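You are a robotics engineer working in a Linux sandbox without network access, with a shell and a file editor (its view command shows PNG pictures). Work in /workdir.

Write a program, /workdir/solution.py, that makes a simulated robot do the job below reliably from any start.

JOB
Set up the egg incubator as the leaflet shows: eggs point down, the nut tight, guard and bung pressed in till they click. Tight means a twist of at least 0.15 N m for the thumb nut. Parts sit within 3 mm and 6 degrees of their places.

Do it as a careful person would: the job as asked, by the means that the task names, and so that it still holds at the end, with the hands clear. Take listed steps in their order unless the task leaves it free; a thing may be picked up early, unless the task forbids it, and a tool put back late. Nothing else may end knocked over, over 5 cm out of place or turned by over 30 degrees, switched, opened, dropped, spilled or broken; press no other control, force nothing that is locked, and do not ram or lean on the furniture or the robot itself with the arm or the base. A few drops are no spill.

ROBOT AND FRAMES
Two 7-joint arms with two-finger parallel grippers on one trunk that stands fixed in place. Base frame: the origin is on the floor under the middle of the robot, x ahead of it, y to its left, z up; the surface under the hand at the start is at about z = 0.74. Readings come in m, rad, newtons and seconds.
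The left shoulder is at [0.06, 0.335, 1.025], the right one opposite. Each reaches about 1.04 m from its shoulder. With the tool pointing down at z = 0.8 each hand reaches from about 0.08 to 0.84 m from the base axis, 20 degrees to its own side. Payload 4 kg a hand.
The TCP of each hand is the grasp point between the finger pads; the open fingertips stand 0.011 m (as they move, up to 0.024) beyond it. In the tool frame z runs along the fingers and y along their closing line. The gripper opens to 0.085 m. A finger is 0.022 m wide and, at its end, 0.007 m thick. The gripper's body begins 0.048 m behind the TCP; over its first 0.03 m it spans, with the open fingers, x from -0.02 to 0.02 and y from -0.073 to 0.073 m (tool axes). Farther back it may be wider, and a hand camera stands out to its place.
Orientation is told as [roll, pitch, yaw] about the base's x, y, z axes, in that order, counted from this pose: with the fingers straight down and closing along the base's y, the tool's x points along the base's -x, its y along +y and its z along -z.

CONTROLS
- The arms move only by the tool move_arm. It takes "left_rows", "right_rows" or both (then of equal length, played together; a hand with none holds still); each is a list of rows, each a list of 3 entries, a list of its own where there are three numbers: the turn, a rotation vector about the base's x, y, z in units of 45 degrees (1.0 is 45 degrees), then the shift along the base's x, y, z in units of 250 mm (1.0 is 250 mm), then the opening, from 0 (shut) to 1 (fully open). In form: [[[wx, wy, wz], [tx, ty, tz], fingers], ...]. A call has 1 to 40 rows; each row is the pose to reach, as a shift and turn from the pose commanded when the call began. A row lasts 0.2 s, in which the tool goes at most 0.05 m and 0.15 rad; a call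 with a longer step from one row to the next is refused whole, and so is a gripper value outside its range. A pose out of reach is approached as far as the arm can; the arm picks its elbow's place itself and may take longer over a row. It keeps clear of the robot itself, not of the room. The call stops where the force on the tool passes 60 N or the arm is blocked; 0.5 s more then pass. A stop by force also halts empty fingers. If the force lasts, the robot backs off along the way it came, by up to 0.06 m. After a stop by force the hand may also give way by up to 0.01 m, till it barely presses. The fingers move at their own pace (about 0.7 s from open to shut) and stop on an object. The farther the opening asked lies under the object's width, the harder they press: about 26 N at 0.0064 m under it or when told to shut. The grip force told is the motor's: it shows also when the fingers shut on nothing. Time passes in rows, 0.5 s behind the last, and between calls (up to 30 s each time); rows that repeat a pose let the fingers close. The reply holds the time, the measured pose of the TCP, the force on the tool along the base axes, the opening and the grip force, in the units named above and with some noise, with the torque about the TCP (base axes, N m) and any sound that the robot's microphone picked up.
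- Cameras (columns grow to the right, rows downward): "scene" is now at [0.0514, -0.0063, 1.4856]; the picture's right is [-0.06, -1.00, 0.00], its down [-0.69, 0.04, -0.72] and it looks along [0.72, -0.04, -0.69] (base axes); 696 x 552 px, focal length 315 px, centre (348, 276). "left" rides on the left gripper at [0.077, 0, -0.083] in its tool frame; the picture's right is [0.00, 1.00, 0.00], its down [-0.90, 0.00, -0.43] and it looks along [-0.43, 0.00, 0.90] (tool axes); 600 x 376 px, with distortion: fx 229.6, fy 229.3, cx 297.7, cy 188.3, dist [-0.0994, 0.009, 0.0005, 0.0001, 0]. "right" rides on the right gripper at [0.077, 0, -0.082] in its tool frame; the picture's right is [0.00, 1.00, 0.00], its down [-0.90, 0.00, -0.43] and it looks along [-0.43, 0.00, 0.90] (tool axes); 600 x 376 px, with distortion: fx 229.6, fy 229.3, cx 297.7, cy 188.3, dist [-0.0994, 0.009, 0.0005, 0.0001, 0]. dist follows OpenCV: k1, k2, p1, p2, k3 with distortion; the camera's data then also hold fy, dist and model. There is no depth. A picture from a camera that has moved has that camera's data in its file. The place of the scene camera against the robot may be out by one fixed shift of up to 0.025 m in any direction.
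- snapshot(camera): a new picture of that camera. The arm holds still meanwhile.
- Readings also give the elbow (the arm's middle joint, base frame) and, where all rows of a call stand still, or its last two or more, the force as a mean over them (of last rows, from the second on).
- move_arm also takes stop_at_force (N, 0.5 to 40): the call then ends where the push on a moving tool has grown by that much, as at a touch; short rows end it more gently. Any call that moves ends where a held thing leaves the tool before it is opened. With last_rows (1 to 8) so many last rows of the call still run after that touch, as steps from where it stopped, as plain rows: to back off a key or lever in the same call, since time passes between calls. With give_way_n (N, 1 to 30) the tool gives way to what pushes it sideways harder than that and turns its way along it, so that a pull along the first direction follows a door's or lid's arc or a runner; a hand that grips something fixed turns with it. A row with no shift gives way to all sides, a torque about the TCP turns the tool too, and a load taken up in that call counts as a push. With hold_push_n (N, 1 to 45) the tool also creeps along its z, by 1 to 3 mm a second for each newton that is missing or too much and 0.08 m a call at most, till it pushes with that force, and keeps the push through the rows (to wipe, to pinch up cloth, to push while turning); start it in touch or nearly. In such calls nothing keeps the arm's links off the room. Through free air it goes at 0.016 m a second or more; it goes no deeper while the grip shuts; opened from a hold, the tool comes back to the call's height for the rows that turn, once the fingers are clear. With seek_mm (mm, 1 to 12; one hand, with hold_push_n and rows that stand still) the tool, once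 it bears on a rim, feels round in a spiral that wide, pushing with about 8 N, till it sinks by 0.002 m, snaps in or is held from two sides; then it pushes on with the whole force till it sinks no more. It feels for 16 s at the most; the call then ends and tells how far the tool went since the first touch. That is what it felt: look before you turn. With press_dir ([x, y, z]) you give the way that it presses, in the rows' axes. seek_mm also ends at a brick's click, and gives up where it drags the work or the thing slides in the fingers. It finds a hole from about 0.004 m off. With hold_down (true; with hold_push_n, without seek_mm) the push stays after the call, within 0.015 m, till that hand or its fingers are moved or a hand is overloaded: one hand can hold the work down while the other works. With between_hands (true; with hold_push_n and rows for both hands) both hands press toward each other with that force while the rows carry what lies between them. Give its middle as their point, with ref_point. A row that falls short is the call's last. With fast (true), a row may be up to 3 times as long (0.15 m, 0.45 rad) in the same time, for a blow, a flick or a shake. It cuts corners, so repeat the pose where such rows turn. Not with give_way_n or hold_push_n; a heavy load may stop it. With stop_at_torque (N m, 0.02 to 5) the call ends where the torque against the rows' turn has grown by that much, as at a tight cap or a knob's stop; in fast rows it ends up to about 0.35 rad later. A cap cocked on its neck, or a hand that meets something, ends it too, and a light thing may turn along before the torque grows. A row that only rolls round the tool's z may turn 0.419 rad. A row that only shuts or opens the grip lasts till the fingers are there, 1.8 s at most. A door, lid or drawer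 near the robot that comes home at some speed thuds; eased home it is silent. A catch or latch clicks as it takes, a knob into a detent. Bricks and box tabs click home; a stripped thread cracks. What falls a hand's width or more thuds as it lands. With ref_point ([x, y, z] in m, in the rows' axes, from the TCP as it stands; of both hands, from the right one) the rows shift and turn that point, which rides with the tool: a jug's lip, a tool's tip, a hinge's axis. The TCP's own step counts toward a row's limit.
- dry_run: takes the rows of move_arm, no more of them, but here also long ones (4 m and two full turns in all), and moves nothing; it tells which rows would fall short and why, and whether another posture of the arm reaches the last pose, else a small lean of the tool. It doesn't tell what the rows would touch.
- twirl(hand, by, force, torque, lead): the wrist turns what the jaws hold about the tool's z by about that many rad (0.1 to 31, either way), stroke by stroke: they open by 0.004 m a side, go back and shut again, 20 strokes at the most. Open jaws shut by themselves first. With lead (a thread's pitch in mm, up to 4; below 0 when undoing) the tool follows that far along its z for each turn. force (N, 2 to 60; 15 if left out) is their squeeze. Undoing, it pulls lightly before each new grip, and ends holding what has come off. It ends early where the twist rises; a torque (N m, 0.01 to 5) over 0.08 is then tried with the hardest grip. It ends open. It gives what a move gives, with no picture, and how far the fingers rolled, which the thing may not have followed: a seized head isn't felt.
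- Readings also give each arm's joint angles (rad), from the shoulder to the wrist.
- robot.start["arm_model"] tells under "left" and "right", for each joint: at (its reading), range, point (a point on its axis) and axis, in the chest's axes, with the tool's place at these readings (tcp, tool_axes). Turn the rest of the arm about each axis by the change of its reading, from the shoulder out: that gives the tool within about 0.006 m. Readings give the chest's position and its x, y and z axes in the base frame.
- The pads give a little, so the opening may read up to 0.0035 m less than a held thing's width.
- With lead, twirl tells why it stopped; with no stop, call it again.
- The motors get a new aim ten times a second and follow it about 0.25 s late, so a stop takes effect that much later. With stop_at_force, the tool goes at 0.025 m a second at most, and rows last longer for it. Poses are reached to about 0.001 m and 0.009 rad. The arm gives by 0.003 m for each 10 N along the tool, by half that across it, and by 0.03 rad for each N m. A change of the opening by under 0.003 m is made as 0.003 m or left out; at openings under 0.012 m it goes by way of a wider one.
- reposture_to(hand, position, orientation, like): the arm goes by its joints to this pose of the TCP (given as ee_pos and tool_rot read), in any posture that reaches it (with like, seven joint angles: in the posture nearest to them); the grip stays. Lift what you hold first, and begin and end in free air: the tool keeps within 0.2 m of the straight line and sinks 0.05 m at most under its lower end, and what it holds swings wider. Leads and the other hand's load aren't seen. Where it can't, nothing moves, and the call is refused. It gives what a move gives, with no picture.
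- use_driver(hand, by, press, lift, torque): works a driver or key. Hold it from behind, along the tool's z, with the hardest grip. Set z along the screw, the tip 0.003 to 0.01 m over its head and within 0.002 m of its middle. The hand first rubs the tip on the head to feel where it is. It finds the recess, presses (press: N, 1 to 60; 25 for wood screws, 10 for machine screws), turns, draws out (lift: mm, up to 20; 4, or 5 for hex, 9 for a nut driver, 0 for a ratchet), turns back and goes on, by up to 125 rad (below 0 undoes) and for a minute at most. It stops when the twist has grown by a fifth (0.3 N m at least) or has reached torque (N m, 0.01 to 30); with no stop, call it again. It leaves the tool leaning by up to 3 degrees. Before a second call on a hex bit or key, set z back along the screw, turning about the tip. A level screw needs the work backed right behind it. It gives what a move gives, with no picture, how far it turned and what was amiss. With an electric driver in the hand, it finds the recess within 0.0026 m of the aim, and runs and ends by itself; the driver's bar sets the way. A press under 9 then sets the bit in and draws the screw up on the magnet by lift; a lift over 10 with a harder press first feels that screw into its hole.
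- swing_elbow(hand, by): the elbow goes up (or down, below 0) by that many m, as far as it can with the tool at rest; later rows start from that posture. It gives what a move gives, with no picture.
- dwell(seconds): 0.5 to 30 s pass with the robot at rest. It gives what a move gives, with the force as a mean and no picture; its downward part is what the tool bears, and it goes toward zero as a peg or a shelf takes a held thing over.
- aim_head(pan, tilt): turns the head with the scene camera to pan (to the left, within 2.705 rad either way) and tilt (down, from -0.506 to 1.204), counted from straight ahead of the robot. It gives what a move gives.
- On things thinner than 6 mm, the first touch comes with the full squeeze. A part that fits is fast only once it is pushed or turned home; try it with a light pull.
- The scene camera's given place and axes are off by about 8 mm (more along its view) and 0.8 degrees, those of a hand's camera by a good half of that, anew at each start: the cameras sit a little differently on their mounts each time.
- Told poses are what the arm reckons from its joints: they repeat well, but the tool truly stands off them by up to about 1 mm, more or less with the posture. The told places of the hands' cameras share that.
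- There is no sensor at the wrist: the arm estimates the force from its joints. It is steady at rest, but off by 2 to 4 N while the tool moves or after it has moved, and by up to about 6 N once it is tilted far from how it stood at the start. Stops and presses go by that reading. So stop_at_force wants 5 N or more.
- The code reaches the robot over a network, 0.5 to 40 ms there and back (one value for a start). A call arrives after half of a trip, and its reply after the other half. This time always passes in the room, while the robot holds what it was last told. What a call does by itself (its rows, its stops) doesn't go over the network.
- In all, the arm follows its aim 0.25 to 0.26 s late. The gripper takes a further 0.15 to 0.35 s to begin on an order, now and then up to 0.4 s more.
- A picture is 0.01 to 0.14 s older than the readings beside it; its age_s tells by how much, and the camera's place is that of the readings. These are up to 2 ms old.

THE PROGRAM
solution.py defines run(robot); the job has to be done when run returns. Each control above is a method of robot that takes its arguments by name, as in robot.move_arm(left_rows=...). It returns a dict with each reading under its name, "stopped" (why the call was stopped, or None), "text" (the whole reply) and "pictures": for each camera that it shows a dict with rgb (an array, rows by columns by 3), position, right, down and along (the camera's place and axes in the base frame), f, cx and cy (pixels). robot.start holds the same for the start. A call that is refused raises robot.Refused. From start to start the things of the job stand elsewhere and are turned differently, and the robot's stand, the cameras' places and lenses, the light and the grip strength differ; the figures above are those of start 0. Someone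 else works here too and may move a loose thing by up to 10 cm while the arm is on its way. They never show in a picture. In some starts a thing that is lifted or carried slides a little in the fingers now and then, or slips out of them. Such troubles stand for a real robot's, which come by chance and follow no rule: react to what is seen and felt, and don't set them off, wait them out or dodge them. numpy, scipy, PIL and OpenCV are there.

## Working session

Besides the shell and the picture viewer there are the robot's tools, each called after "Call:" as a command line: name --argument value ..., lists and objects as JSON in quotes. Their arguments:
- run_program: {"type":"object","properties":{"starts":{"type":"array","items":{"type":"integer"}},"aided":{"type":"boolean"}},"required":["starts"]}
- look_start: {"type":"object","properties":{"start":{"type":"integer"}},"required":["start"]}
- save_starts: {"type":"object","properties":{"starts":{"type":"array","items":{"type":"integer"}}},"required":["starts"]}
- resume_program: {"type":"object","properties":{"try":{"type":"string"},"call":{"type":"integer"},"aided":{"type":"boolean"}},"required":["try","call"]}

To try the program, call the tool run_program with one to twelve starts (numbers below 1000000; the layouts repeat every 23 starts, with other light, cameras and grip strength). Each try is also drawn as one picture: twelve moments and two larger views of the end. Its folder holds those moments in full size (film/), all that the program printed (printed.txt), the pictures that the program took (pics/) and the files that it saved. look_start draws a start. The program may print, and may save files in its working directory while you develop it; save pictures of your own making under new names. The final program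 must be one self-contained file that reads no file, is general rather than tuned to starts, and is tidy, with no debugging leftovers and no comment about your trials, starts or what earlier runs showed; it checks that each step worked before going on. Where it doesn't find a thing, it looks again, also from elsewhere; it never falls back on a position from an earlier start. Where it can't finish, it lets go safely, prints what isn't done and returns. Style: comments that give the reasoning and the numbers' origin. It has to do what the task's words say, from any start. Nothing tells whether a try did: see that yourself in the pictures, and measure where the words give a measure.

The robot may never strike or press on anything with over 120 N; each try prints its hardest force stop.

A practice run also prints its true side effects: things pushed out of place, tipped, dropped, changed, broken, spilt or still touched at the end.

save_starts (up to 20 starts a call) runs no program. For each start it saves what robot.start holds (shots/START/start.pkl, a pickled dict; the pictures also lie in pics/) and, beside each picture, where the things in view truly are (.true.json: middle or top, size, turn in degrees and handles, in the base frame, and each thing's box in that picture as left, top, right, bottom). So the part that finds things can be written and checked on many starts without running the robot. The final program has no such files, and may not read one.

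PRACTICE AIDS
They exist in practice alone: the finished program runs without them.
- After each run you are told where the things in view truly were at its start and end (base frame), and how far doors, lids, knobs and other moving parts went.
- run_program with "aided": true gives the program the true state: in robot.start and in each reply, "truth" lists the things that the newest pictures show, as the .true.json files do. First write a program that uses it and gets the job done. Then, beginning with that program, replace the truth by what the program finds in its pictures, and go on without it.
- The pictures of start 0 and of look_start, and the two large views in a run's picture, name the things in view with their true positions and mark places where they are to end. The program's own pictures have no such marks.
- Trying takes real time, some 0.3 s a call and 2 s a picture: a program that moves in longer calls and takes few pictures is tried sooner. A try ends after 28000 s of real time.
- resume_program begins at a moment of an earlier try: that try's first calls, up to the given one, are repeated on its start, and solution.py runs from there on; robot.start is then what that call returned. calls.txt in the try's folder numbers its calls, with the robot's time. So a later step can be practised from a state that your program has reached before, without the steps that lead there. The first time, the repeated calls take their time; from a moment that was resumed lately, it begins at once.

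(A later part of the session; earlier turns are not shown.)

```bash
cd /workdir && cat src/p2_vision.py
```

```text
# ---------------------------------------------------------------------------------------------------------------
# Seeing
# ---------------------------------------------------------------------------------------------------------------

class Camera:
    """What is learnt about a hand camera during the run."""

    def __init__(self):
        self.told = None             # its axes and place in the tool's frame, as its first picture tells them
        self.mount = np.zeros(6)     # true place less told place: shift and rotation in the camera's axes
        self.table_colour = None     # all colours are judged against the table's, which cancels the light's cast
        self.calibrated = False


def lookup(image, uv):
    """The image's values at points uv (..., 2), interpolated."""
    flat = uv.reshape(-1, 2).astype(np.float32)
    padded = np.vstack([flat, np.zeros((512 - len(flat) % 512, 2), np.float32)]).reshape(-1, 512, 2)
    values = cv2.remap(image, padded, None, cv2.INTER_LINEAR, borderMode=cv2.BORDER_REPLICATE)
    return values.reshape((-1,) + image.shape[2:])[:len(flat)].reshape(uv.shape[:-1] + image.shape[2:])


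class View:
    """A picture of a hand camera, with the camera's place and the hand that hides part of it."""

    def __init__(self, picture, camera, tool_R, tool_p, opening, held=None):
        self.rgb, self.camera, self.held = picture['rgb'], camera, held
        if camera.told is None:
            u, _, vt = np.linalg.svd(np.array([picture['right'], picture['down'], picture['along']]).T)
            camera.told = tool_R.T @ u @ vt, tool_R.T @ (picture['position'] - tool_p)
        # The told places of camera and tool differ by up to 1 mm. Only the tool's is used, so that both agree.
        self.told_R, self.told_p = tool_R @ camera.told[0], tool_p + tool_R @ camera.told[1]
        self.focal = np.array([picture['f'], picture.get('fy', picture['f'])])
        self.centre = np.array([picture['cx'], picture['cy']])
        self.dist = np.array(picture.get('dist', np.zeros(5)), float)
        self.hand = Thing('hand', tool_R, tool_p, Shape(hand_solids(opening)[:11]))

    @property
    def R(self):
        return self.told_R @ turn(self.camera.mount[3:])

    @property
    def p(self):
        return self.told_p + self.told_R @ self.camera.mount[:3]

    def pixels(self, local):
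        depth = np.maximum(local[..., 2], 5 * MM)
        x, y = local[..., 0] / depth, local[..., 1] / depth
        k1, k2, p1, p2, k3 = self.dist
        r2 = x * x + y * y
        bend = 1 + r2 * (k1 + r2 * (k2 + r2 * k3))
        return np.stack([x * bend + 2 * p1 * x * y + p2 * (r2 + 2 * x * x),
                         y * bend + p1 * (r2 + 2 * y * y) + 2 * p2 * x * y], -1) * self.focal + self.centre

    def project(self, points):
        return self.pixels((points - self.p) @ self.R)

    def shows(self, points, border=6):
        local = (points - self.p) @ self.R
        uv = self.pixels(local)
        ahead = np.hypot(local[..., 0], local[..., 1]) < 1.9 * local[..., 2]
        return ahead & np.all((uv > border) & (uv < np.array(self.rgb.shape[1::-1]) - border), -1)

    def free_of_hand(self):
        """1 where the picture isn't hidden by the fingers or by what they hold."""
        return self.mask_for(tuple(self.camera.mount))

    # The maps below take 1 to 5 MB each, so only the latest are kept.
    @functools.lru_cache(32)
    def mask_for(self, mount):
        mask = np.ones(self.rgb.shape[:2], np.float32)
        for thing in filter(None, (self.hand, self.held)):
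            for centre, half in zip(thing.shape.centres[thing.shape.opaque], thing.shape.halves[thing.shape.opaque]):
                points = skin(centre, half + 3 * MM, 20 * MM) @ thing.R.T + thing.p
                uv = self.project(points[self.shows(points, -200)])
                if len(uv):
                    cv2.fillConvexPoly(mask, cv2.convexHull(uv.astype(np.int32)), 0)
        return mask

    def log_colour(self):
        smooth = cv2.GaussianBlur(self.rgb.astype(np.float32), (0, 0), 1.0) + 4
        red, green, blue = np.log(smooth).transpose(2, 0, 1)
        return np.dstack([red - green, blue - green, green])

    @functools.lru_cache(32)
    def colour(self, name):
        """How well each pixel has this colour, 0 to 1. The limits lie midway between the parts' colours."""
        a, b, light = (self.log_colour() - self.camera.table_colour).astype(np.float32).transpose(2, 0, 1)
        grey = ramp(b - a, 0.13, 0.24) * ramp(b - a, 0.75, 0.55)
        tan = ramp(b, -0.04, -0.11) * ramp(b, -0.75, -0.55) * ramp(a, 0.5, 0.35)
        return {
            'yellow': lambda: ramp(b, -0.45, -0.7) * ramp(np.abs(a), 0.35, 0.2),
            'blue': lambda: ramp(b - a, 0.6, 0.9) * ramp(b, 0.2, 0.35),
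            'green': lambda: ramp(a, -0.3, -0.5) * ramp(b, 0.2, 0.05),
            'white': lambda: grey * ramp(light, 0.1, 0.4),
            # The nut is glossy: its top looks anything from black to as light as the white guard.
            'grey': lambda: np.maximum(grey, ramp(light, -0.9, -1.3) * ramp(b - a, 0, 0.1) * ramp(b - a, 0.75, 0.55)),
            'shell': lambda: tan * ramp(a, 0.02, 0.065),
            'wood': lambda: tan * ramp(a, 0.09, 0.05) * ramp(a, -0.2, -0.1) * ramp(light, -0.2, 0.1),
            'table': lambda: ramp(np.hypot(a, b - 0.02), 0.15, 0.1) * ramp(np.abs(light), 0.6, 0.45),
            'metal': lambda: metal_map(a, b, light),
        }[name]().astype(np.float32)

    @functools.lru_cache(16)
    def channel(self, name):
        """A mix of red, green and blue in which a part stands out. 'any' keeps brightness and both hues;
        'hue' plays brightness down, since the shading of an egg is steeper than its edge in the shadow."""
        r, g, b = (self.rgb * np.float32(100 / np.exp(self.camera.table_colour[2]))).transpose(2, 0, 1)
        return np.ascontiguousarray({
            'yellow': lambda: g - b, 'green': lambda: g - r, 'blue': lambda: b - r,
            'white': lambda: np.minimum(np.minimum(r, g), b), 'light': lambda: (r + g + b) / 3,
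            'dark': lambda: -(r + g + b) / 3, 'any': lambda: np.dstack([(r + g + b) / 3, r - g, g - b]),
            'hue': lambda: np.dstack([0.15 * (r + g + b), r - g, g - b]),
        }[name](), np.float32)

    @functools.lru_cache(14)
    def slopes(self, name, blur):
        smooth = np.atleast_3d(cv2.GaussianBlur(self.channel(name), (0, 0), blur))
        return [np.ascontiguousarray(g).squeeze() for g in np.gradient(smooth, axis=(1, 0))]


def metal_map(a, b, light):
    """Polished steel mirrors the room: it is greyer than the table just around it, and lighter or darker."""
    def local(x):
        return x - cv2.resize(cv2.medianBlur(cv2.resize(x, None, fx=1 / 12, fy=1 / 12), 5), x.shape[::-1])

    greyer, lighter = local(b - a), local(light)
    dull = ramp(b - a, 0.7, 0.5) * ramp(b - a, -0.05, 0.03) * ramp(a, -0.5, -0.4)       # not blue, yellow or green
    return ramp(greyer + 0.15 * np.abs(lighter), 0.04, 0.16) * dull


def learn_table_colour(views):
    """The table fills most of the area before the robot, so its colour is the median there."""
    grid = np.mgrid[0.3:0.8:0.01, -0.5:0.45:0.01, TABLE:TABLE + 0.5].reshape(3, -1).T
    found = []
    for view in views:
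        uv = view.project(grid[view.shows(grid)])
        found.append(lookup(view.log_colour(), uv)[lookup(view.free_of_hand(), uv) > 0.5])
    found = np.vstack(found)
    near = np.linalg.norm((found - np.median(found, 0))[:, :2], axis=1) < 0.1
    views[0].camera.table_colour = np.median(found[near], 0)


RAY_STEPS = np.cumsum(np.r_[2, np.linspace(1.5, 5, 44)]) * MM


def hidden(view, points, thing, others):
    """Which points of a thing lie behind something.

    Each line of sight is followed from the point for 150 mm, and from the camera as far as hand and load reach.
    """
    rays = unit(view.p - points)
    steps = points[:, None] + rays[:, None] * RAY_STEPS[:, None]
    blocked = np.zeros(len(points), bool)
    for other in [thing] + [o for o in others if o is not thing]:
        to_other = other.middle - points
        along = np.clip(np.sum(to_other * rays, 1), 0, RAY_STEPS[-1])
        near = ~blocked & (np.linalg.norm(to_other - along[:, None] * rays, axis=1) < other.shape.radius + 2 * MM)
        if near.any():
            # A line of sight grazes the thing's own surface, and begins on whatever the thing touches.
            margin = -0.7 * MM if other is thing else np.minimum(0.15 * RAY_STEPS - 1.5 * MM, 1.2 * MM)
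            # What lies under the cover shows through one pane; through two, little is left.
            under = np.all(np.abs((thing.middle - other.p) @ other.R)[:2] < other.shape.high[:2])
            blocked[near] = np.any(other.distance(steps[near], under) < margin, 1)
    margin = 1.5 * MM if view.camera.calibrated else 6 * MM
    for other, reach in ((view.hand, 0.146), (view.held, 0.26)):
        if other and other is not thing:
            out = np.arange(0.05, reach, 3 * MM)
            before = out < np.linalg.norm(points - view.p, axis=1)[:, None] - 2 * MM
            blocked |= np.any((other.distance(view.p - rays[:, None] * out[:, None], True) < margin) & before, 1)
    return blocked


class Edges:
    """Points on the outlines of a thing as a view should show them, with the outward normals in the picture."""

    def __init__(self, view, thing, others):
        R, p = view.R, view.p
        points, ahead, index = [np.zeros((0, 3))], [np.zeros((0, 3))], [np.zeros(0, int)]
        for k, outline in enumerate(thing.shape.outlines):
            world = outline.points @ thing.R.T + thing.p
            local = (world - p) @ R
            if local[:, 2].min() < 10 * MM:
                continue
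            flat = local[:, :2] / local[:, 2:] * view.focal
            i = cv2.convexHull(flat.astype(np.float32), returnPoints=False)[:, 0]
            j = np.roll(i, -1)
            lengths = np.linalg.norm(flat[j] - flat[i], axis=1)
            ends = np.r_[0, np.cumsum(lengths)]
            along = np.arange(outline.gap / 2, ends[-1], max(outline.gap, ends[-1] / 400))
            e = np.searchsorted(ends, along) - 1
            i, j, t = i[e], j[e], (along - ends[e]) / lengths[e]
            t = t * local[i, 2] / (t * local[i, 2] + (1 - t) * local[j, 2])
            keep = outline.points[i, 2] * (1 - t) + outline.points[j, 2] * t > outline.above
            points.append((world[i] + (world[j] - world[i]) * t[:, None])[keep])
            ahead.append(unit(world[j] - world[i])[keep])
            index.append(np.full(keep.sum(), k))
        points, ahead, index = np.vstack(points), np.vstack(ahead), np.concatenate(index)
        self.total = max(len(points), 1)
        keep = view.shows(points)
        if keep.any():
            keep[keep] = ~hidden(view, points[keep], thing, others)
        self.view, self.points, self.index = view, points[keep], index[keep]
        self.uv = view.project(self.points)
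        tangent = unit(view.project(self.points + 0.1 * MM * ahead[keep]) - self.uv)
        self.normals = np.c_[tangent[:, 1], -tangent[:, 0]]
        self.groups = [(thing.shape.outlines[k], self.index == k) for k in np.unique(self.index)]
        # Through the cover edges stay sharp, but colours fade.
        self.coloured = view.held is None or view.held.kind != 'cover'
        # Pixels per metre by which each point moves in the picture as it moves along the base's axes.
        self.motion = np.stack([view.project(self.points + 0.1 * MM * axis) - self.uv for axis in np.eye(3)], -1) / (
            0.1 * MM)

    def measure(self, reach):
        """Finds the real edge along each normal: its offset (px) and a weight that is 0 where there is none."""
        offsets, weights = np.zeros(len(self.uv)), np.zeros(len(self.uv))
        s = np.arange(-reach - 1.5, reach + 1.6, 0.25)
        for outline, chosen in self.groups:
            uv, n = self.uv[chosen], self.normals[chosen]
            line = uv[:, None] + n[:, None] * s[:, None]
            image = self.view.channel(outline.channel)
            profile = sum(lookup(image, line + k * n[:, None, ::-1] * [-1, 1]) for k in (-1, 0, 1)) / 3
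            slope = 4 * gaussian_filter1d(profile, 2.5, axis=1, order=1, mode='nearest')
            slope = np.linalg.norm(slope, axis=2) if image.ndim == 3 else -outline.sign * slope
            merit = np.tanh(slope / 25) * np.exp(-0.5 * (s / reach) ** 2)
            if outline.colour and self.coloured:
                merit = merit * (0.15 + lookup(self.view.colour(outline.colour), line - 2 * outline.sign * n[:, None]))
            peak = (slope[:, 1:-1] >= slope[:, :-2]) & (slope[:, 1:-1] > slope[:, 2:])
            k, row = np.argmax(merit[:, 1:-1] * peak, 1) + 1, np.arange(len(uv))
            before, top, after = slope[row, k - 1], slope[row, k], slope[row, k + 1]
            offsets[chosen] = s[k] + 0.25 * np.clip((after - before) / np.maximum(
                2 * (2 * top - before - after), 1e-6), -1, 1)
            # The grain of the pictures alone gives slopes of 1 to 2 grey levels a pixel.
            weights[chosen] = ramp(top, 2, 6) * peak[row, k - 1]
        return offsets, weights

    def colour_match(self):
        match = np.ones(len(self.uv))
        for outline, chosen in self.groups:
            if outline.colour and self.coloured:
                beside = self.uv[chosen] - 2.5 * outline.sign * self.normals[chosen]
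                match[chosen] = ramp(lookup(self.view.colour(outline.colour), beside), -0.1, 0.5)
        return match


def loose(shift, rise, tilt, spin=0):
    """The ways in which a fit is free, as columns of shift and turn, one sigma (mm and degrees) each."""
    return np.diag([shift * MM, shift * MM, rise * MM, tilt * DEG, tilt * DEG, spin * DEG])


def on_table(thing):
    """The freedom of a thing on a level surface."""
    turns = thing.kind in ('base', 'plate', 'cover', 'stand', 'block') or 0.5 < thing.tilt < np.pi - 0.5
    return loose(10, 0, 0, 10 * turns)


def fit(thing, views, others=(), reaches=(4, 2.5, 1.5), freedom=None, calibrate=False):
    """Moves the thing (and, to calibrate, the camera on its mount) until its outlines lie on the pictures' edges.

    Sets and returns thing.score, the share of the outline in sight that an edge of the right colour confirms.
    """
    if not views:
        return rate(thing, views)
    freedom = on_table(thing) if freedom is None else freedom
    mount_sigma = np.r_[[6 * MM] * 3, [0.6 * DEG] * 3] * calibrate
    camera = views[0].camera
    gone = np.r_[np.zeros(6), camera.mount / np.maximum(mount_sigma, 1e-9) * calibrate]
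    for reach in reaches:
        rows, offsets, weights = [], [], []
        for view in views:
            edges = Edges(view, thing, others)
            push = np.einsum('ni,nij->nj', edges.normals, edges.motion)
            own = np.c_[push, np.cross(edges.points - thing.middle, push)] @ freedom
            mount = -np.c_[push @ view.R, np.cross(edges.points - view.p, push) @ view.R] * mount_sigma
            offset, weight = edges.measure(reach)
            rows.append(np.c_[own, mount]), offsets.append(offset), weights.append(weight)
        rows, offsets, weights = np.vstack(rows), np.concatenate(offsets), np.concatenate(weights)
        step = np.zeros(12)
        for scale in np.linspace(reach, 0.25 * reach, 6):
            # Neighbouring points err alike, so each counts as if it were good to a whole pixel only.
            w = weights / (1 + ((offsets - rows @ step) / scale) ** 2)
            step = np.linalg.solve(rows.T @ (rows * w[:, None]) + np.eye(12), rows.T @ (w * offsets) - gone)
        gone += step
        move = freedom @ step[:6]
        thing.shift(move[:3], move[3:])
        camera.mount = camera.mount + mount_sigma * step[6:]
    return rate(thing, views, others)


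def fit_either_end(thing, views, others, reaches, freedom):
    """As fit, but an egg is also tried end for end. From above both ends look much alike, so that has to fit
    clearly better."""
    fit(thing, views, others, reaches, freedom)
    if thing.kind == 'egg':
        flipped = Thing('egg', thing.R @ turn([np.pi, 0, 0]), thing.at(0, 0, 2 * EGG_WAIST))
        if fit(flipped, views, [t for t in others if t is not thing], reaches, freedom) > thing.score + 0.12:
            vars(thing).update(vars(flipped))


def rate(thing, views, others=()):
    """The share of the visible outline that the pictures confirm; thing.seen is the share that is visible."""
    good = count = total = 0
    for view in views:
        edges = Edges(view, thing, others)
        offsets, weights = edges.measure(2)
        good += np.sum(weights * np.exp(-0.5 * (offsets / 0.9) ** 2) * edges.colour_match())
        count, total = count + len(offsets), total + edges.total
    thing.score, thing.seen, thing.evidence = good / (count + 5), count / max(total, 1), good - 0.35 * count
    return thing.score


def outline_shift(view, thing, moved):
    """By how many pixels (root mean square) the visible outline of a thing shifts if it takes another pose."""
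    edges = Edges(view, thing, [])
    uv = view.project((edges.points - thing.p) @ thing.R @ moved.R.T + moved.p)
    return np.sqrt(np.sum(np.sum((uv - edges.uv) * edges.normals, 1) ** 2) / (len(uv) + 1))


def slide(thing, views, others, radius):
    """Slides the thing over a grid on the table to where its outlines meet the most edges; returns that merit."""
    step = max(radius / 9, 1.0 * MM)
    grid = np.mgrid[-radius:radius + step / 2:step, -radius:radius + step / 2:step].reshape(2, -1).T
    merit, count = np.zeros(len(grid)), 0
    for view in views:
        edges = Edges(view, thing, others)
        blur = float(np.clip(np.round(0.5 * step * view.focal[0] / np.linalg.norm(thing.middle - view.p)), 1, 3))
        count += len(edges.uv)
        for outline, chosen in edges.groups:
            n = edges.normals[chosen]
            uv = edges.uv[chosen] + np.einsum('nij,gj->gni', edges.motion[chosen][..., :2], grid)
            gx, gy = [lookup(g, uv).reshape(uv.shape[:2] + (-1,)) for g in view.slopes(outline.channel, blur)]
            across, along = gx * n[:, :1] + gy * n[:, 1:], gx * n[:, 1:] - gy * n[:, :1]
            across = np.linalg.norm(across, axis=2) if gx.shape[2] > 1 else -outline.sign * across[..., 0]
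            value = np.tanh(np.maximum(across - 0.7 * np.linalg.norm(along, axis=2), 0) * blur / 6)
            if outline.colour:
                value *= 0.25 + 0.75 * lookup(view.colour(outline.colour), uv - 2.5 * outline.sign * n)
            merit += value.sum(1)
    thing.shift(np.r_[grid[np.argmax(merit)], 0])
    return merit.max() / (count + 10)


CELL = 3 * MM
AREA = np.moveaxis(np.mgrid[0.18:1.05:CELL, -0.85:0.75:CELL], 0, -1)
REACH = np.hypot(AREA[..., 0], np.abs(AREA[..., 1]) - 0.335) < 0.98        # of a leaning tool, from either shoulder


def top_map(views, colour, height):
    """The colour seen from above on a level plane, over AREA; steep and near views count most."""
    points = np.dstack([AREA, np.full(AREA.shape[:2], TABLE + height)])
    total, weights = np.zeros(AREA.shape[:2]), np.zeros(AREA.shape[:2])
    for view in views:
        uv, away = view.project(points), points - view.p
        weight = (0.3 * np.abs(away[..., 2]) / np.sum(away ** 2, 2)) ** 3
        weight = np.minimum(weight, 1) * view.shows(points, 2) * lookup(view.free_of_hand(), uv)
        total += weight * lookup(view.colour(colour), uv)
        weights += weight
    return (total / (weights + 2e-3)).astype(np.float32)


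def around(point, radius):
    return np.linalg.norm(AREA - point[:2], axis=2) < radius


def find_table(views):
    """The cells of AREA that are on the table: on three sides its colour ends at a rim, all along a straight line."""
    plain, (x, y) = top_map(views, 'table', 0) > 0.5, (AREA[:, 0, 0], AREA[0, :, 1])
    ends = y[(plain[(x > 0.25) & (x < 0.8)].mean(0) < 0.1) & (np.abs(y) > 0.4)]
    front = x[(plain[:, np.abs(y) < 0.45].mean(1) < 0.1) & (x < 0.3)].max(initial=x[0])
    right, left = ends[ends < 0].max(initial=y[0]), ends[ends > 0].min(initial=y[-1])
    return (x > front + 10 * MM)[:, None] & (y > right + 10 * MM) & (y < left - 10 * MM)


def match_patch(picture, area, inside, border, yaws, count, spacing):
    """The best places (merit, xy, yaw) in an area for a patch with colour at inside(x, y), none at border(x, y)."""
    span = np.arange(-80, 81) * CELL
    x, y = np.meshgrid(span, span, indexing='ij')
    merit, which = np.full(area.shape, -1.0), np.zeros(area.shape)
    for yaw in yaws:
        u, v = np.cos(yaw) * x + np.sin(yaw) * y, np.cos(yaw) * y - np.sin(yaw) * x
        plus, minus = inside(u, v), border(u, v) & ~inside(u, v)
        cut = min(np.argmax((plus | minus).any(0)), np.argmax((plus | minus).any(1)))
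        kernel = (plus / plus.sum() - minus / minus.sum())[cut:161 - cut, cut:161 - cut]
        match = cv2.filter2D(picture, -1, kernel.astype(np.float32), borderType=cv2.BORDER_CONSTANT)
        better = area & (match > merit)
        merit[better], which[better] = match[better], yaw
    found = []
    for _ in range(count):
        cell = np.unravel_index(np.argmax(merit), merit.shape)
        found.append((merit[cell], AREA[cell], which[cell]))
        merit[around(AREA[cell], spacing)] = -1
    return found


def covered(things, height):
    """The cells of AREA that these things stand on."""
    mask = np.zeros(AREA.shape[:2], bool)
    for thing in things:
        near = around(thing.middle, thing.shape.radius)
        points = np.c_[AREA[near], np.full(near.sum(), TABLE + height)]
        mask[near] |= thing.distance(points) < 2 * MM
    return mask


def best_views(views, point, count=3):
    """The views that show a point best: from near, and clear of the fingers."""
    ring = point + circle(0, 0, 0, 0.02, 6)
    merits = [np.mean(view.shows(ring) * lookup(view.free_of_hand(), view.project(ring)))
              / np.linalg.norm(point - view.p) for view in views]
    return [views[k] for k in np.argsort(merits)[::-1][:count] if merits[k] > 0.3 * max(merits)]


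def guesses(kind, xy, yaw, things):
    """The poses that a thing seen at about xy may have, each with whether it is free to slide."""
    if len(SHAPES[kind].patch) == 4:
        return [(resting(kind, xy, yaw + flip), True) for flip in (0, np.pi)[:1 if kind in ('stand', 'block') else 2]]
    poses = []
    for rest in RESTS.get(kind, [None]):
        lying = rest is not None and 0 < rest[0] < 180
        poses += [(resting(kind, xy, a, rest), True) for a in np.arange(0, 360, 20 if lying else 360) * DEG]
    return poses + [(seat, False) for seat in holder_seats(kind, things) if np.linalg.norm(seat.p[:2] - xy) < 30 * MM]


def identify(kind, xy, yaw, views, things, lift):
    """The pose near xy that fits the views best, as a list that is empty if there is none."""
    views = best_views(views, np.r_[xy, TABLE + SHAPES[kind].patch[1] * MM], 4 if SHAPES[kind].radius > 0.1 else 3)
    if not views:
        return []
    near = [t for t in things if np.linalg.norm(t.middle[:2] - xy) < t.shape.radius + SHAPES[kind].radius + 0.1]
    ranked = []
    for thing, free in guesses(kind, xy, yaw, near):
        thing.shift(lift * UP)
        merit = slide(thing, views, near, (14 if free else 3) * MM)
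        if not free or all(t.distance(thing.middle) > 7 * MM for t in near):
            ranked.append((merit, thing))
    ranked.sort(key=lambda entry: -entry[0])
    # The best of each way to rest is fitted, and the runner-up too, since a lying thing may lie end for end.
    best_of_rest = {(round(t.tilt, 1), round(t.middle[2], 3)): t for _, t in ranked[::-1]}
    finalists = [t for m, t in ranked if m > 0.6 * ranked[0][0] and t in best_of_rest.values()]
    for thing in list(finalists):
        if 0.5 < thing.tilt < np.pi - 0.5:
            finalists.append(thing.copy())
            finalists[-1].shift(np.zeros(3), UP * np.pi)
    for thing in finalists:
        fit(thing, views, near)
    # Things stand upright far more often than not, so another pose has to fit clearly better.
    return sorted(finalists, key=lambda t: t.evidence * (1.08 if t.tilt < 0.1 else 1))[-1:]


# The least score that confirms a thing where it is expected. Glass and wood give only part of their outline;
# nut and thermometer have no colour of their own, so shadows fit them more easily.
ENOUGH = {'cover': 0.3, 'stand': 0.3, 'base': 0.35, 'block': 0.35, 'nut': 0.45, 'thermometer': 0.46}
# Among many places some fit by chance, so a search has to do better by this much: from afar, and from close by.
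FROM_AFAR, FROM_NEAR = 0.18, 0.08


def enough(thing, margin=0):
    return thing.score > ENOUGH.get(thing.kind, 0.42) + margin


def sure(thing, margin):
    """Whether a search has found the thing; a mere sliver of outline fits any edge."""
    return enough(thing, margin) and thing.seen > 0.3


def patches(kind, views, things, area, count, lift):
    """The best places (merit, xy, yaw) for a kind's coloured patch, apart from the known things."""
    colour, height, half_x, *half_y = SHAPES[kind].patch
    a = half_x * MM
    picture = top_map(views, colour, height * MM + lift)
    holders = {'egg': 'stand', 'thermometer': 'block'}.get(kind)
    picture[covered([t for t in things if t.kind != holders], lift + 5 * MM)] = 0
    picture[covered([t for t in things if t.kind == kind], lift + height * MM)] = 0
    if not half_y:
        return match_patch(picture, area, lambda u, v: np.hypot(u, v) < a, lambda u, v: np.hypot(u, v) < a + 12 * MM,
                           [0.0], count, 1.5 * a)
    b = half_y[0] * MM
    return match_patch(picture, area, lambda u, v: (np.abs(u) < a) & (np.abs(v) < b),
                       lambda u, v: (np.abs(u) < a + 15 * MM) & (np.abs(v) < b + 15 * MM),
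                       np.arange(0, 180, 3) * DEG, count, 1.5 * a)


def search(kind, views, things, area, count=1, lift=0):
    """The best places in an area, `lift` above the table, for `count` things of a kind, and up to two runners-up."""
    seeds = patches(kind, views, things, area, count + (7 if kind == 'thermometer' else 4), lift)
    seeds = [(xy, yaw) for merit, xy, yaw in seeds if merit > max(0.08, 0.3 * seeds[0][0])]
    if kind == 'thermometer':
        # In its block it shows its dial, and little steel.
        seeds = [(seat.p[:2], 0) for seat in holder_seats(kind, things)] + seeds
    found = []
    for xy, yaw in seeds:
        if sum(t.score > 0.65 for t in found) < count:
            found += identify(kind, xy, yaw, views, things + [t for t in found if t.score > 0.55], lift)
    found.sort(key=lambda t: -t.score)
    return [t for k, t in enumerate(found)
            if all(np.linalg.norm(t.middle - better.middle) > 30 * MM for better in found[:k])][:count + 2]


def fit_leaning(thing, views, others):
    """A copy of the thing, fitted as if it might rest on others in any way."""
    thing = thing.copy()
    fit_either_end(thing, views, others, (12, 8, 6, 4, 2.5, 1.5), loose(10, 10, 10, 10))
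    if thing.points[:, 2].min() < TABLE - 4 * MM:
        thing.score = thing.evidence = 0
    return thing


def search_leaning(kind, views, things, area):
    """The best pose for a plate or cover that has fallen onto other things, as a list that may be empty.

    Pictures from different sides agree on its coloured patch only at the right height. Every tilt is tried there.
    """
    height = SHAPES[kind].patch[1] * MM
    (merit, xy, yaw), lift = max(((patches(kind, views, [], area, 1, lift)[0], lift)
                                  for lift in np.arange(10, 80, 15) * MM), key=lambda seed: seed[0][0])
    point, ranked = np.r_[xy, TABLE + lift + height], []
    views = best_views(views, point)
    leans = np.vstack([circle(0, 0, 0, tilt * DEG, n) for tilt, n in ((0, 1), (11, 6), (22, 10), (33, 12))])
    for lean, flip in itertools.product(leans, (0, np.pi) if merit > 0.1 else ()):
        R = turn(lean) @ turn(UP * (yaw + flip))
        thing = Thing(kind, R, point - R @ UP * height)
        ranked.append((slide(thing, views, [], 18 * MM), thing))
    finalists = [fit_leaning(thing, views, things) for _, thing in sorted(ranked, key=lambda entry: -entry[0])[:6]]
    return sorted(finalists, key=lambda thing: thing.score)[-1:]


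def find_leaflet(views):
    """The leaflet's lower edge is the long line where the table turns white, at the far side."""
    merit, xy, yaw = match_patch(top_map(views, 'white', 5 * MM), AREA[..., 0] > 0.6,
                                 lambda u, v: (u > 0) & (u < 20 * MM) & (np.abs(v) < 0.21),
                                 lambda u, v: (u > -20 * MM) & (u < 20 * MM) & (np.abs(v) < 0.235),
                                 np.arange(-20, 21, 2) * DEG, 1, 0)[0]
    return [Thing('leaflet', turn(UP * yaw) @ turn([0, 24 * DEG, 0]), np.r_[xy, TABLE])] if merit > 0.25 else []
```

```bash
cd /workdir && cat src/p1_shapes.py; cat src/dev_hooks.py
```

```text
"""Sets up the egg incubator in the order of its leaflet.

Pot, guard, egg plate, thumb nut, six eggs, cover, bung and thermometer are each found by colour, measured by
fitting their outline to the hand cameras' pictures, carried by whichever hand can do it, and checked in place.
"""
import contextlib
import functools
import itertools

import cv2
import numpy as np
from scipy.ndimage import gaussian_filter1d
from scipy.spatial.transform import Rotation

MM = 1e-3
DEG = np.pi / 180
TABLE = 0.74
UP = np.array([0.0, 0.0, 1.0])


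class Trouble(Exception):
    """A step went wrong; the text says how."""


class Moved(Trouble):
    """A thing isn't where it was last seen."""


def turn(vector):
    return Rotation.from_rotvec(vector).as_matrix()


def wrap(angle):
    return (angle + np.pi) % (2 * np.pi) - np.pi


def unit(v):
    return v / np.linalg.norm(v, axis=-1, keepdims=True)


def ramp(x, low, high):
    return np.clip((x - low) / (high - low), 0, 1)


# ---------------------------------------------------------------------------------------------------------------
# Shapes. Sizes are in mm, measured on the parts in close pictures from several sides. A part's origin is the
# middle of its foot, with z up as it stands in the finished incubator.
# ---------------------------------------------------------------------------------------------------------------

def box(x, y, z0, z1, half_x, half_y):
    """A solid: its middle, its half sizes, whether it is round about z, and the radius of its edges."""
    return [x, y, (z0 + z1) / 2, half_x, half_y, (z1 - z0) / 2, 0, 0]


def drum(x, y, z0, z1, radius, edge=0):
    return [x, y, (z0 + z1) / 2, radius, radius, (z1 - z0) / 2, 1, edge]


def circle(x, y, z, radius, n=40):
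    a = np.arange(n) * 2 * np.pi / n
    return np.c_[x + radius * np.cos(a), y + radius * np.sin(a), np.full(n, z)]


def tube(x, y, z0, z1, radius):
    return np.vstack([circle(x, y, z0, radius), circle(x, y, z1, radius)])


def corners(half_x, half_y, *heights):
    return np.array([[i * half_x, j * half_y, z] for z in heights for i in (-1, 1) for j in (-1, 1)], float)


class Outline:
    """The convex outline of some points, and what its edge looks like.

    The picture's `channel` is higher inside than outside if sign is 1, lower if it is -1. `colour` is the part's
    colour beside the edge. Edges lower than `above` lie in the part's own shadow and would bias a fit.
    """

    def __init__(self, points, channel, colour=None, sign=1, above=-1, gap=3.0):
        self.points = np.asarray(points) * MM
        self.channel, self.colour, self.sign, self.above, self.gap = channel, colour, sign, above * MM, gap


class Shape:
    """A kind of thing: solids to keep clear of, outlines to fit, and the coloured patch that gives it away."""

    def __init__(self, solids, outlines=(), middle=0, patch=None, clear=()):
        table = np.array(solids, float)
        self.centres, self.halves, self.edges = table[:, :3] * MM, table[:, 3:6] * MM, table[:, 7] * MM
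        self.round = table[:, 6] > 0
        self.opaque = np.array([k not in clear for k in range(len(table))])
        self.outlines, self.patch = outlines, patch
        self.middle = UP * middle * MM
        self.radius = np.max(np.linalg.norm(np.abs(self.centres - self.middle) + self.halves, axis=1))
        self.low, self.high = (self.centres - self.halves).min(0), (self.centres + self.halves).max(0)

    def distance(self, points, opaque_only=False):
        """Signed distance of points, given in the shape's own frame, from its solids."""
        best = np.full(points.shape[:-1], 1.0)
        for k in np.flatnonzero(self.opaque | (not opaque_only)):
            d = np.abs(points - self.centres[k])
            half = self.halves[k] - self.edges[k]
            if self.round[k]:
                parts = [np.hypot(d[..., 0], d[..., 1]) - half[0], d[..., 2] - half[2]]
            else:
                parts = [d[..., i] - half[i] for i in range(3)]
            outside = np.sqrt(sum(np.maximum(q, 0) ** 2 for q in parts))
            best = np.minimum(best, outside + np.minimum(np.maximum.reduce(parts), 0) - self.edges[k])
        return best


def skin(centre, half, step):
    """Points on the faces of a box, at most `step` apart."""
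    axes = [np.linspace(-h, h, int(np.ceil(2 * h / step)) + 1) for h in half]
    grid = np.stack(np.meshgrid(*axes), -1).reshape(-1, 3)
    return centre + grid[np.any(np.abs(grid) == half, 1)]


EGG_WAIST = 32.5        # how far from its point an egg is widest


def egg_points():
    t = np.linspace(0.1, np.pi - 0.1, 26)
    radii = 21.1 * np.sin(t) * (1 - 0.14 * np.cos(t) + 0.04 * np.cos(t) ** 2)
    return np.vstack([circle(0, 0, z, r, 32) for z, r in zip(28.8 * (1 - np.cos(t)), radii)])


POSTS = [(-57, 0), (117, 0), (61, 0), (61, 51), (61, -51), (-1, 51), (-1, -51)]
EGG_HOLES = [(x, y) for x in (0, -62, 62) for y in (-32, 32)]
STAND_HOLES = [(x, y) for x in (0, -62, 62) for y in (-30, 30)]

# patch = (colour, height, half length, half width); no half width means that it is round.
SHAPES = {
    'base': Shape(
        [box(0, 0, 0, 22, 140, 80), drum(-100, 0, 22, 30, 27), drum(61, 0, 42, 64, 3)]
        + [box(0, s * 75, 0, 42, 140, 5) for s in (-1, 1)] + [box(s * 135, 0, 0, 42, 5, 80) for s in (-1, 1)]
        + [box(0, s * 78, 0, 50.5, 140, 2) for s in (-1, 1)] + [box(s * 138, 0, 0, 50.5, 2, 80) for s in (-1, 1)]
        + [drum(x, y, 22, 42, 6) for x, y in POSTS] + [drum(-1, s * 51, 42, 53, 3) for s in (-1, 1)],
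        [Outline(corners(140, 80, 2, 50.5), 'yellow', 'yellow', above=45, gap=5),
         Outline(tube(-100, 0, 23, 30, 27.3), 'white', above=28),
         Outline(circle(-100, 0, 30, 23.3), 'white', sign=-1)]
        + [Outline(tube(x, y, 23.5, 41.2, 6.3), 'white', above=27) for x, y in POSTS],
        25, ('yellow', 42, 140, 80)),
    'plate': Shape(
        [box(0, 0, 0, 6, 93, 62), drum(-31, 0, 6, 34, 8)],
        [Outline(corners(93, 62, 0, 5.8), 'green', 'green', above=5, gap=5),
         Outline(tube(-31, 0, 6, 34, 8), 'any', above=12)]
        + [Outline(circle(x, y, 5.8, 17.8), 'green', 'green', -1, gap=4) for x, y in EGG_HOLES]
        + [Outline(circle(x, y, 5.8, 3.3), 'green', sign=-1, gap=1.5) for x, y in ((31, 0), (-31, 51), (-31, -51))],
        10, ('green', 6, 93, 62)),
    'pot': Shape(
        [drum(0, 0, 0, 36, 23)],
        [Outline(tube(0, 0, 0.5, 36.5, 22.8), 'blue', 'blue', above=4),
         Outline(circle(0, 0, 36.3, 19.5), 'light', 'blue', -1)],
        18, ('blue', 25, 24)),
    'guard': Shape(
        [drum(0, 0, 0, 6, 19), drum(0, 0, 6, 9, 23), drum(0, 0, 9, 25, 8)],
        [Outline(circle(0, 0, 9, 23.1), 'white', 'white', gap=2),
         Outline(circle(0, 0, 25, 6.6), 'any', gap=2)],
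        12, ('white', 10, 22)),
    'nut': Shape(
        [drum(0, 0, 0, 8, 7.4), drum(0, 0, 8, 22, 13)],
        [Outline(circle(0, 0, 22.2, 13.1), 'any', 'grey', gap=2), Outline(circle(0, 0, 22.2, 3.4), 'any', gap=2),
         Outline(tube(0, 0, 8.8, 22, 13.3), 'any', gap=3), Outline(tube(0, 0, 0.2, 8, 7.4), 'any', 'grey', gap=3)],
        11, ('grey', 19, 14)),
    'bung': Shape(
        [drum(0, 0, 0, 6, 10), drum(0, 0, 6, 20, 13.3)],
        [Outline(np.vstack([tube(0, 0, 6.2, 19, 13.2), circle(0, 0, 20, 12.2)]), 'any', 'blue', gap=2),
         Outline(tube(0, 0, 0.3, 6, 9.8), 'any', 'blue', gap=2)],
        10, ('blue', 16, 14)),
    'egg': Shape(
        [drum(0, 0, 9.5, 57.5, 21.3, 21), drum(0, 0, 0, 34, 16.3, 16)],
        [Outline(egg_points(), 'hue', 'shell', gap=2.5)],
        30, ('shell', 32, 21)),
    'cover': Shape(
        [box(0, 0, 0, 68, 135, 75), box(0, 0, 68, 88, 30, 6)],
        [Outline(corners(29.5, 6, 68, 87.8), 'yellow', 'yellow'),
         Outline(corners(135, 75, 0, 68), 'blue', above=60, gap=6),
         Outline(circle(-100, 0, 68, 17), 'blue'), Outline(circle(-100, 0, 68, 13.4), 'blue', sign=-1),
         Outline(circle(95, 0, 68, 7.3), 'dark', gap=2), Outline(circle(95, 0, 68, 5.4), 'dark', sign=-1, gap=2)],
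        44, ('yellow', 84, 30, 8), clear=[0]),
    'thermometer': Shape(
        [drum(0, 0, 33, 46.5, 15), drum(0, 0, 0, 33, 1.8)],
        [Outline(tube(0, 0, 33, 46.3, 14.8), 'any', gap=2), Outline(tube(0, 0, 0.5, 33, 1.6), 'any', gap=2)],
        39.7, ('metal', 18, 12)),
    'stand': Shape(
        [box(0, 0, 0, 30, 93, 60)],
        [Outline(corners(93, 60, 30), 'light', 'wood', gap=5)]
        + [Outline(circle(x, y, 30, 18), 'light', 'wood', -1, gap=4) for x, y in STAND_HOLES],
        15, ('wood', 30, 93, 60)),
    'block': Shape(
        [box(0, 0, 0, 30, 25, 25)],
        [Outline(corners(25, 25, 30), 'light', 'wood'), Outline(circle(0, 0, 30, 2.5), 'dark', gap=1.5)],
        15, ('wood', 30, 25, 25)),
    # The leaflet is an A3 board that leans back on its strut; its origin is the middle of its lower edge.
    # It is found less exactly than the parts, so it is given 6 to 12 mm more all round.
    'leaflet': Shape([box(57, 0, 0, 300, 63, 222)], middle=150),
}


class Thing:
    """A shape at a place: axes R and origin p in the robot's base frame."""

    def __init__(self, kind, R, p, shape=None):
        self.kind, self.R, self.p = kind, np.array(R, float), np.array(p, float)
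        self.shape = shape or SHAPES[kind]
        self.score = self.seen = self.evidence = 0.0      # how pictures bear it out: see rate

    def copy(self):
        return Thing(self.kind, self.R, self.p, self.shape)

    def at(self, *mm):
        return self.p + self.R @ np.array(mm) * MM

    @property
    def middle(self):
        return self.p + self.R @ self.shape.middle

    @property
    def yaw(self):
        return np.arctan2(self.R[1, 0], self.R[0, 0])

    @property
    def tilt(self):
        return np.arccos(np.clip(self.R[2, 2], -1, 1))

    @property
    def points(self):
        return np.vstack([outline.points for outline in self.shape.outlines]) @ self.R.T + self.p

    def shift(self, by, rotation=np.zeros(3)):
        """Moves the thing and turns it about its middle."""
        middle = self.middle + by
        self.R = turn(rotation) @ self.R
        self.p = middle - self.R @ self.shape.middle

    def distance(self, points, opaque_only=False):
        return self.shape.distance((points - self.p) @ self.R, opaque_only)

    def gap(self, points, far=40 * MM):
        """As distance, but quick for many points, since it doesn't tell how much more than `far` it is."""
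        gaps = np.full(points.shape[:-1], far)
        near = np.sum((points - self.middle) ** 2, -1) < (self.shape.radius + far) ** 2
        local = (points[near] - self.p) @ self.R
        boxed = np.all((local > self.shape.low - far) & (local < self.shape.high + far), 1)
        near[near] = boxed
        gaps[near] = np.minimum(self.shape.distance(local[boxed]), far)
        return gaps

    def moved(self, R, p):
        """This thing in an outer frame, in which its present frame has axes R and origin p."""
        return Thing(self.kind, R @ self.R, p + R @ self.p, self.shape)

    def seen_from(self, R, p):
        """This thing in the frame with axes R and origin p."""
        return self.moved(R.T, -R.T @ p)


# How each kind can rest on the table: the tilt of its axis (degrees) and the height of its middle (mm).
# The thermometer lies on the rim of its head, with or without the tip of its stem, or stands on its dial.
RESTS = {'egg': [(0, 30), (56, 23.2), (79, 20.5), (102, 21.2), (138, 24.5), (180, 26)],
         'thermometer': [(68, 16), (90, 14.5), (180, 7)], 'pot': [(0, 18), (90, 23), (180, 18)],
         'nut': [(0, 11), (90, 12), (180, 11)], 'bung': [(0, 10), (90, 13.3), (180, 10)]}


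def resting(kind, xy, yaw=0.0, rest=None):
    """A thing on the table with its middle over xy; if it lies, its top points along yaw."""
    tilt, height = rest or (0, SHAPES[kind].middle[2] / MM)
    R = turn(UP * yaw) @ turn([0, tilt * DEG, 0])
    return Thing(kind, R, np.array([xy[0], xy[1], TABLE + height * MM]) - R @ SHAPES[kind].middle)


def holder_seats(kind, things):
    """The free places in the egg stand, where an egg's point is 12 mm over the table, or in the thermometer's block."""
    seats = {('egg', 'stand'): [(x, y, 12) for x, y in STAND_HOLES], ('thermometer', 'block'): [(0, 0, 4)]}
    places = [Thing(kind, np.eye(3), holder.at(*seat)) for holder in things
              for seat in seats.get((kind, holder.kind), [])]
    return [place for place in places if all(t.kind != kind or t.distance(place.middle) > 10 * MM for t in things)]


def finger_reach(opening):
    """How far the fingertips stand beyond the TCP: they swing on 57 mm links, from 11 mm open to 24 mm shut."""
    swing = (opening / 2 - 5 * MM) / (57.15 * MM)
    return min(24 * MM, 11 * MM + 57.15 * MM * (np.sqrt(1 - swing ** 2) - 0.755))


def hand_solids(opening):
    """The hand in its tool frame (mm), measured with the other hand's camera; the fingers come first."""
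    face, tip = opening / 2 / MM, finger_reach(opening) / MM

    def span(side, y0, y1, z0, z1, half_x):
        return box(0, side * (y0 + y1) / 2, z0, z1, half_x, (y1 - y0) / 2)

    fingers = [solid for s in (-1, 1) for solid in (
        span(s, face, face + 7.5, tip - 38, tip, 11), span(s, face + 7, face + 13.5, tip - 40, tip - 6, 7),
        span(s, face, face + 17, tip - 50, tip - 35, 14), span(s, face + 5, face + 32, tip - 58, tip - 42, 14),
        span(s, 10, min(70, face + 44), -92, tip - 54, 19))]
    return fingers + [box(0, 0, -100, -48, 21, 38), drum(0, 0, -230, -100, 39), box(-45, 0, -121, -83, 10, 19),
                      box(83, 0, -115, -82, 17, 16), box(60, 0, -172, -135, 25, 46)]


def hand_points(opening):
    """Points on the hand's surface (tool frame) for tests of clearance: close together on the fingers' ends,
    and 4 mm outside the rest, which is less well known and swings farther."""
    points = []
    for k, solid in enumerate(np.array(hand_solids(opening), float)):
        centre, half = solid[:3], solid[3:6]
        grid = skin(centre, half, 8) if k < 10 and k % 5 < 2 else skin(centre, half + 4 * (k % 5 == 4 or k > 9), 26)
        points.append(grid[grid[:, 2] > centre[2] + half[2] - 45])
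    return np.vstack(points) * MM


# ======================= development hooks (never in the final file) =======================
import pickle, time, traceback, base64, zlib
RESUME = None
ONLY = None
FAULT = None
_NAME={'incubator base':'base','water pot':'pot','egg plate':'plate','hatching egg':'egg','incubator cover':'cover','thermometer':'thermometer','pot guard':'guard','thumb nut':'nut','filler bung':'bung','egg stand':'stand','thermometer block':'block','leaflet':'leaflet'}
_H={'base':32,'pot':18,'plate':17,'egg':27.7,'cover':44,'thermometer':23.5,'guard':12.5,'nut':11,'bung':10,'stand':15,'block':15,'leaflet':0}
class D: drop=None; last=[]; rng=np.random.default_rng(); n=0; t=0; truth=[]; all={}; views=[]; job=None; f=None; t0=time.time()
def log(*a):
    if D.f is None: D.f=open('log.txt','a')
    D.f.write(f'{D.n:4d} {D.t:6.1f} '+' '.join(str(x) for x in a)+'\n'); D.f.flush()
def f1(v,k=1e3,d=1): return '('+','.join(f'{x*k:.{d}f}' for x in v)+')'
def cmp(t,T=None):
    if t is None: return 'None'
    c=[x for x in (D.truth if T is None else T) if _NAME.get(x['name'])==t.kind]; b=t.at(0,0,_H[t.kind])
    s=f'{t.kind}:{t.score:.2f}{f1(t.p)} t{t.tilt/DEG:.1f}'
    if not c: return s
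    x=min(c,key=lambda x:np.linalg.norm(x['centre']-b))
    s+=f" err{f1(b-x['centre'],d=1)} T{x['tilt']}"
    if t.kind in('base','plate','cover','stand'): s+=f" dy{wrap(t.yaw-x['yaw']*DEG)/DEG:.1f}"
    return s
def dump(t): return None if t is None else (t.kind,t.R.copy(),t.p.copy(),t.score)
class Spy:
    def __init__(s,r): s.r=r; s.start=r.start; s.Refused=r.Refused
    def __getattr__(s,name):
        def call(**kw):
            lose=False
            if name=='move_arm' and D.drop is not None and D.job.busy.load is not None and D.job.busy.side+'_rows' in kw:
                key=D.job.busy.side+'_rows'; rows=kw[key]
                if 'stop_at_force' in kw: D.drop=None
                elif D.drop<len(rows):
                    rows=(rows+[rows[-1]]*4)[:D.drop+4]
                    kw[key]=[[a,b,c if i<D.drop else min(1,c+0.2)] for i,(a,b,c) in enumerate(rows)]; lose=True; D.drop=None; log('FAULT drop',D.job.busy.load.kind)
                else: D.drop-=len(rows)
            try: rep=getattr(s.r,name)(**kw)
            except s.r.Refused as e: log('REFUSED',name,e); D.n+=1; raise
            D.n+=1; D.t=rep.get('t',D.t)
            if lose: rep=dict(rep,stopped='left the tool (dev)')
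            if rep.get('truth') is not None and name=='snapshot':
                D.truth=rep['truth']
                for x in D.truth: D.all[tuple(x['centre'])]=x
            if name!='snapshot':
                h=kw.get('hand') or ('left' if 'left_rows' in kw else 'right')
                snd=[l for l in rep['text'].split('\n') if not l.startswith(('left_','right_','chest','head','t:','left joints','right joints','stopped'))]
                o={k:v for k,v in kw.items() if 'rows' not in k and k!='hand'}
                log('   .',name[:5],h[0],len(kw.get(h+'_rows',[])),o or '',f1(rep[h+'_ee_pos']),f1(rep[h+'_tool_rot'],1/DEG),'F',f1(rep[h+'_force'],1),'op',round(rep[h+'_opening']*1e3,1),rep[h+'_grip_force'],
                    'q',f1(rep[h+'_joint angles'],1) if (len(kw.get(h+'_rows',[]))>7 or name in('swing_elbow','reposture_to')) and 'stop_at_force' not in kw else '', ('M'+f1(rep[h+'_moment'],1,2)) if name=='twirl' else '',(rep['stopped'] or '')[:110],snd or '')
            return rep
        return call
def wrapm(cls,name,after):
    old=getattr(cls,name)
    def new(self,*a,**k):
        r=old(self,*a,**k); after(self,r,*a,**k); return r
    setattr(cls,name,new)
def _look(arm,v):
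    v.n=D.n
    D.views.append(dict(n=D.n,side=arm.side,R=arm.R,p=arm.p,opening=arm.opening,held=dump(v.held),cam=arm.camera.__dict__,things=[dump(t) for t in D.job.things],truth=D.truth))
    log('look',arm.side)
wrapm(Arm,'look',_look)
_ref=Job.refitted
def refitted(self,thing,views,freedom=None):
    r=_ref(self,thing,views,freedom)
    log('refit',[v.n for v in views],cmp(r) if r else 'LOST '+cmp(thing)+f' rate {rate(thing.copy(),views,[t for t in self.things if t is not thing]):.2f}','moved',f1(r.middle-thing.middle) if r else ''); return r
Job.refitted=refitted
_lal=Job.look_at_load; _os=outline_shift
def outline_shift(v,a,b):
    D.slip=(_os(v,a,b),b); return D.slip[0]
def look_at_load(self,arm):
    a=arm.held; a0=arm.load; v=_lal(self,arm); b=D.slip[1]
    log('load',cmp(a),f'px {D.slip[0]:.2f} slip',f1(b.middle-a.middle),f1(rotation_between(a.R,b.R)@arm.R,1/DEG),'illus',f1(arm.illusion[0]),f1(arm.illusion[1],1/DEG),'' if a0 is arm.load else 'APPLIED '+cmp(v.held)); return v
Job.look_at_load=look_at_load
_low=Job.lower
def lower(self,arm,R,p,seat):
    e=arm.p-p; er=rotation_between(R,arm.R); r=_low(self,arm,R,p,seat)
    log('lower',seat.kind,r,'before',f1(e),f1(er,1/DEG),'after',f1(arm.p-p),'F',f1(arm.reply[arm.side+'_force'],1),'stop' if arm.stopped else ''); return r
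Job.lower=lower
wrapm(Job,'inspect',lambda s,r,p,st,v:log('inspect',cmp(p),'off seat',f1(p.middle-st.renewed().middle),'dyaw',round(wrap(p.yaw-st.renewed().yaw)/DEG,1)))
wrapm(Job,'look_closer',lambda s,r,h,v,l:log('CLOSER',cmp(h,list(D.all.values())),'->',cmp(s.things[-1]) if s.things[-1].kind==h.kind else None))
wrapm(Job,'calibrate',lambda s,r,arm:log('calib',arm.side,cmp(r[0]),f1(arm.camera.mount)))
def _all(s,*a): 
    for t in s.things: log('   thing',cmp(t,list(D.all.values())))
wrapm(Job,'survey',_all); wrapm(Job,'look_around',_all)
_rise=Arm.rise
def rise(self,by=HOVER):
    if FAULT and self.load is not None and D.last.count(D.step)<FAULT.get('repeat',1):
        D.last.append(D.step)
        if D.rng.random()<FAULT['drop']: D.drop=int(D.rng.choice(FAULT.get('rows',[1,2,2,3,3,4,5,7,9,11,14,18,22])))
        elif self.load.kind=='egg' and D.rng.random()<FAULT['tilt']: D.tilt=True
    return _rise(self,by)
Arm.rise=rise
D.tilt=False
_tf=Job.tool_for
def tool_for(self,arm,goal,spin,above=0):
    if D.tilt is True: a=D.rng.uniform(0,7); D.tilt=np.array([np.cos(a),np.sin(a),0])*D.rng.uniform(3,10)*DEG; log('FAULT tilt',f1(D.tilt,1/DEG))
    if D.tilt is not False: goal=goal.copy(); goal.shift(np.cross(D.tilt,UP*9*MM),D.tilt)
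    return _tf(self,arm,goal,spin,above)
Job.tool_for=tool_for
_lg=Job.let_go
def let_go(self,arm): D.tilt=False; D.drop=None; return _lg(self,arm)
Job.let_go=let_go
wrapm(Job,'draw_out',lambda s,r,p:log('DRAWN',cmp(p)))
_pm=plan_move
def plan_move(*a):
    t=time.process_time(); p=_pm(*a)
    if FAULT and a[1][0].kind in FAULT.get('draw',()) and ('draw',D.step) not in D.last:
        D.last.append(('draw',D.step)); a[1].sort(key=lambda t:-t.tilt); p=None
    if not p: log('PLAN none'); return p
    log('PLAN',p.thing.kind,f1(p.thing.p),p.arm.side,f'cost {p.cost:.1f} w {p.width*1e3:.0f} room {p.room*1e3:.0f}',type(p.goal).__name__,f1(p.goal.p),f't{p.goal.tilt/DEG:.0f}',f'{time.process_time()-t:.1f}s'); return p
_print=print
def print(*a): log('PRINT',*a); _print(*a)
def _state(job,k):
    return dict(k=k,n=D.n,area=np.packbits(job.area),start={**D.start,**{k:v for a in job.arms for k,v in a.reply.items() if k.startswith(a.side)}},things=[dump(t) for t in job.things],built=[job.things.index(t) for t in job.built],arms=[dict(cam=dict(a.camera.__dict__),asked=a.asked,parked=a.parked) for a in job.arms])
def run(robot):
    spy=Spy(robot)
    if RESUME:
        spy.start={**pickle.loads(zlib.decompress(base64.b64decode(RESUME)))['start'],**robot.start}
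    D.start={k:v for k,v in spy.start.items() if k not in('pictures','truth','text')}
    job=D.job=Job(spy); k0=0; states=[]
    if RESUME:
        st=pickle.loads(zlib.decompress(base64.b64decode(RESUME))); k0=st['k']; D.n=st['n']
        job.area=np.unpackbits(st['area'])[:REACH.size].reshape(REACH.shape)>0 if 'area' in st else REACH; job.things=[Thing(*t[:3]) for t in st['things']]; job.built=[job.things[i] for i in st['built']]
        for a,x in zip(job.arms,st['arms']): a.camera.__dict__.update(x['cam']); a.asked=x['asked']; a.parked=x['parked']
    steps=job.steps()
    try:
        for k,(name,step) in enumerate(steps):
            if k<k0 or (FAULT and k not in FAULT.get('steps',[k])): continue
            if ONLY and k>=ONLY: break
            D.step=k; states.append(_state(job,k)); log('STEP',k,name,f'cpu {time.process_time():.0f} real {time.time()-D.t0:.0f}')
            try: step()
            except Trouble as e:
                print('Stopped:',e,'at',name)
                if not (FAULT and ('steps' in FAULT or name.startswith('egg'))): break
            finally: pickle.dump(dict(views=D.views,states=states),open('dev.pkl','wb'))
        else: print('done',f'sim {D.t:.0f} cpu {time.process_time():.0f} real {time.time()-D.t0:.0f}')
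        states.append(_state(job,k+1)); job.finish()
    except Exception: print(traceback.format_exc())
    pickle.dump(dict(views=D.views,states=states),open('dev.pkl','wb'))
```

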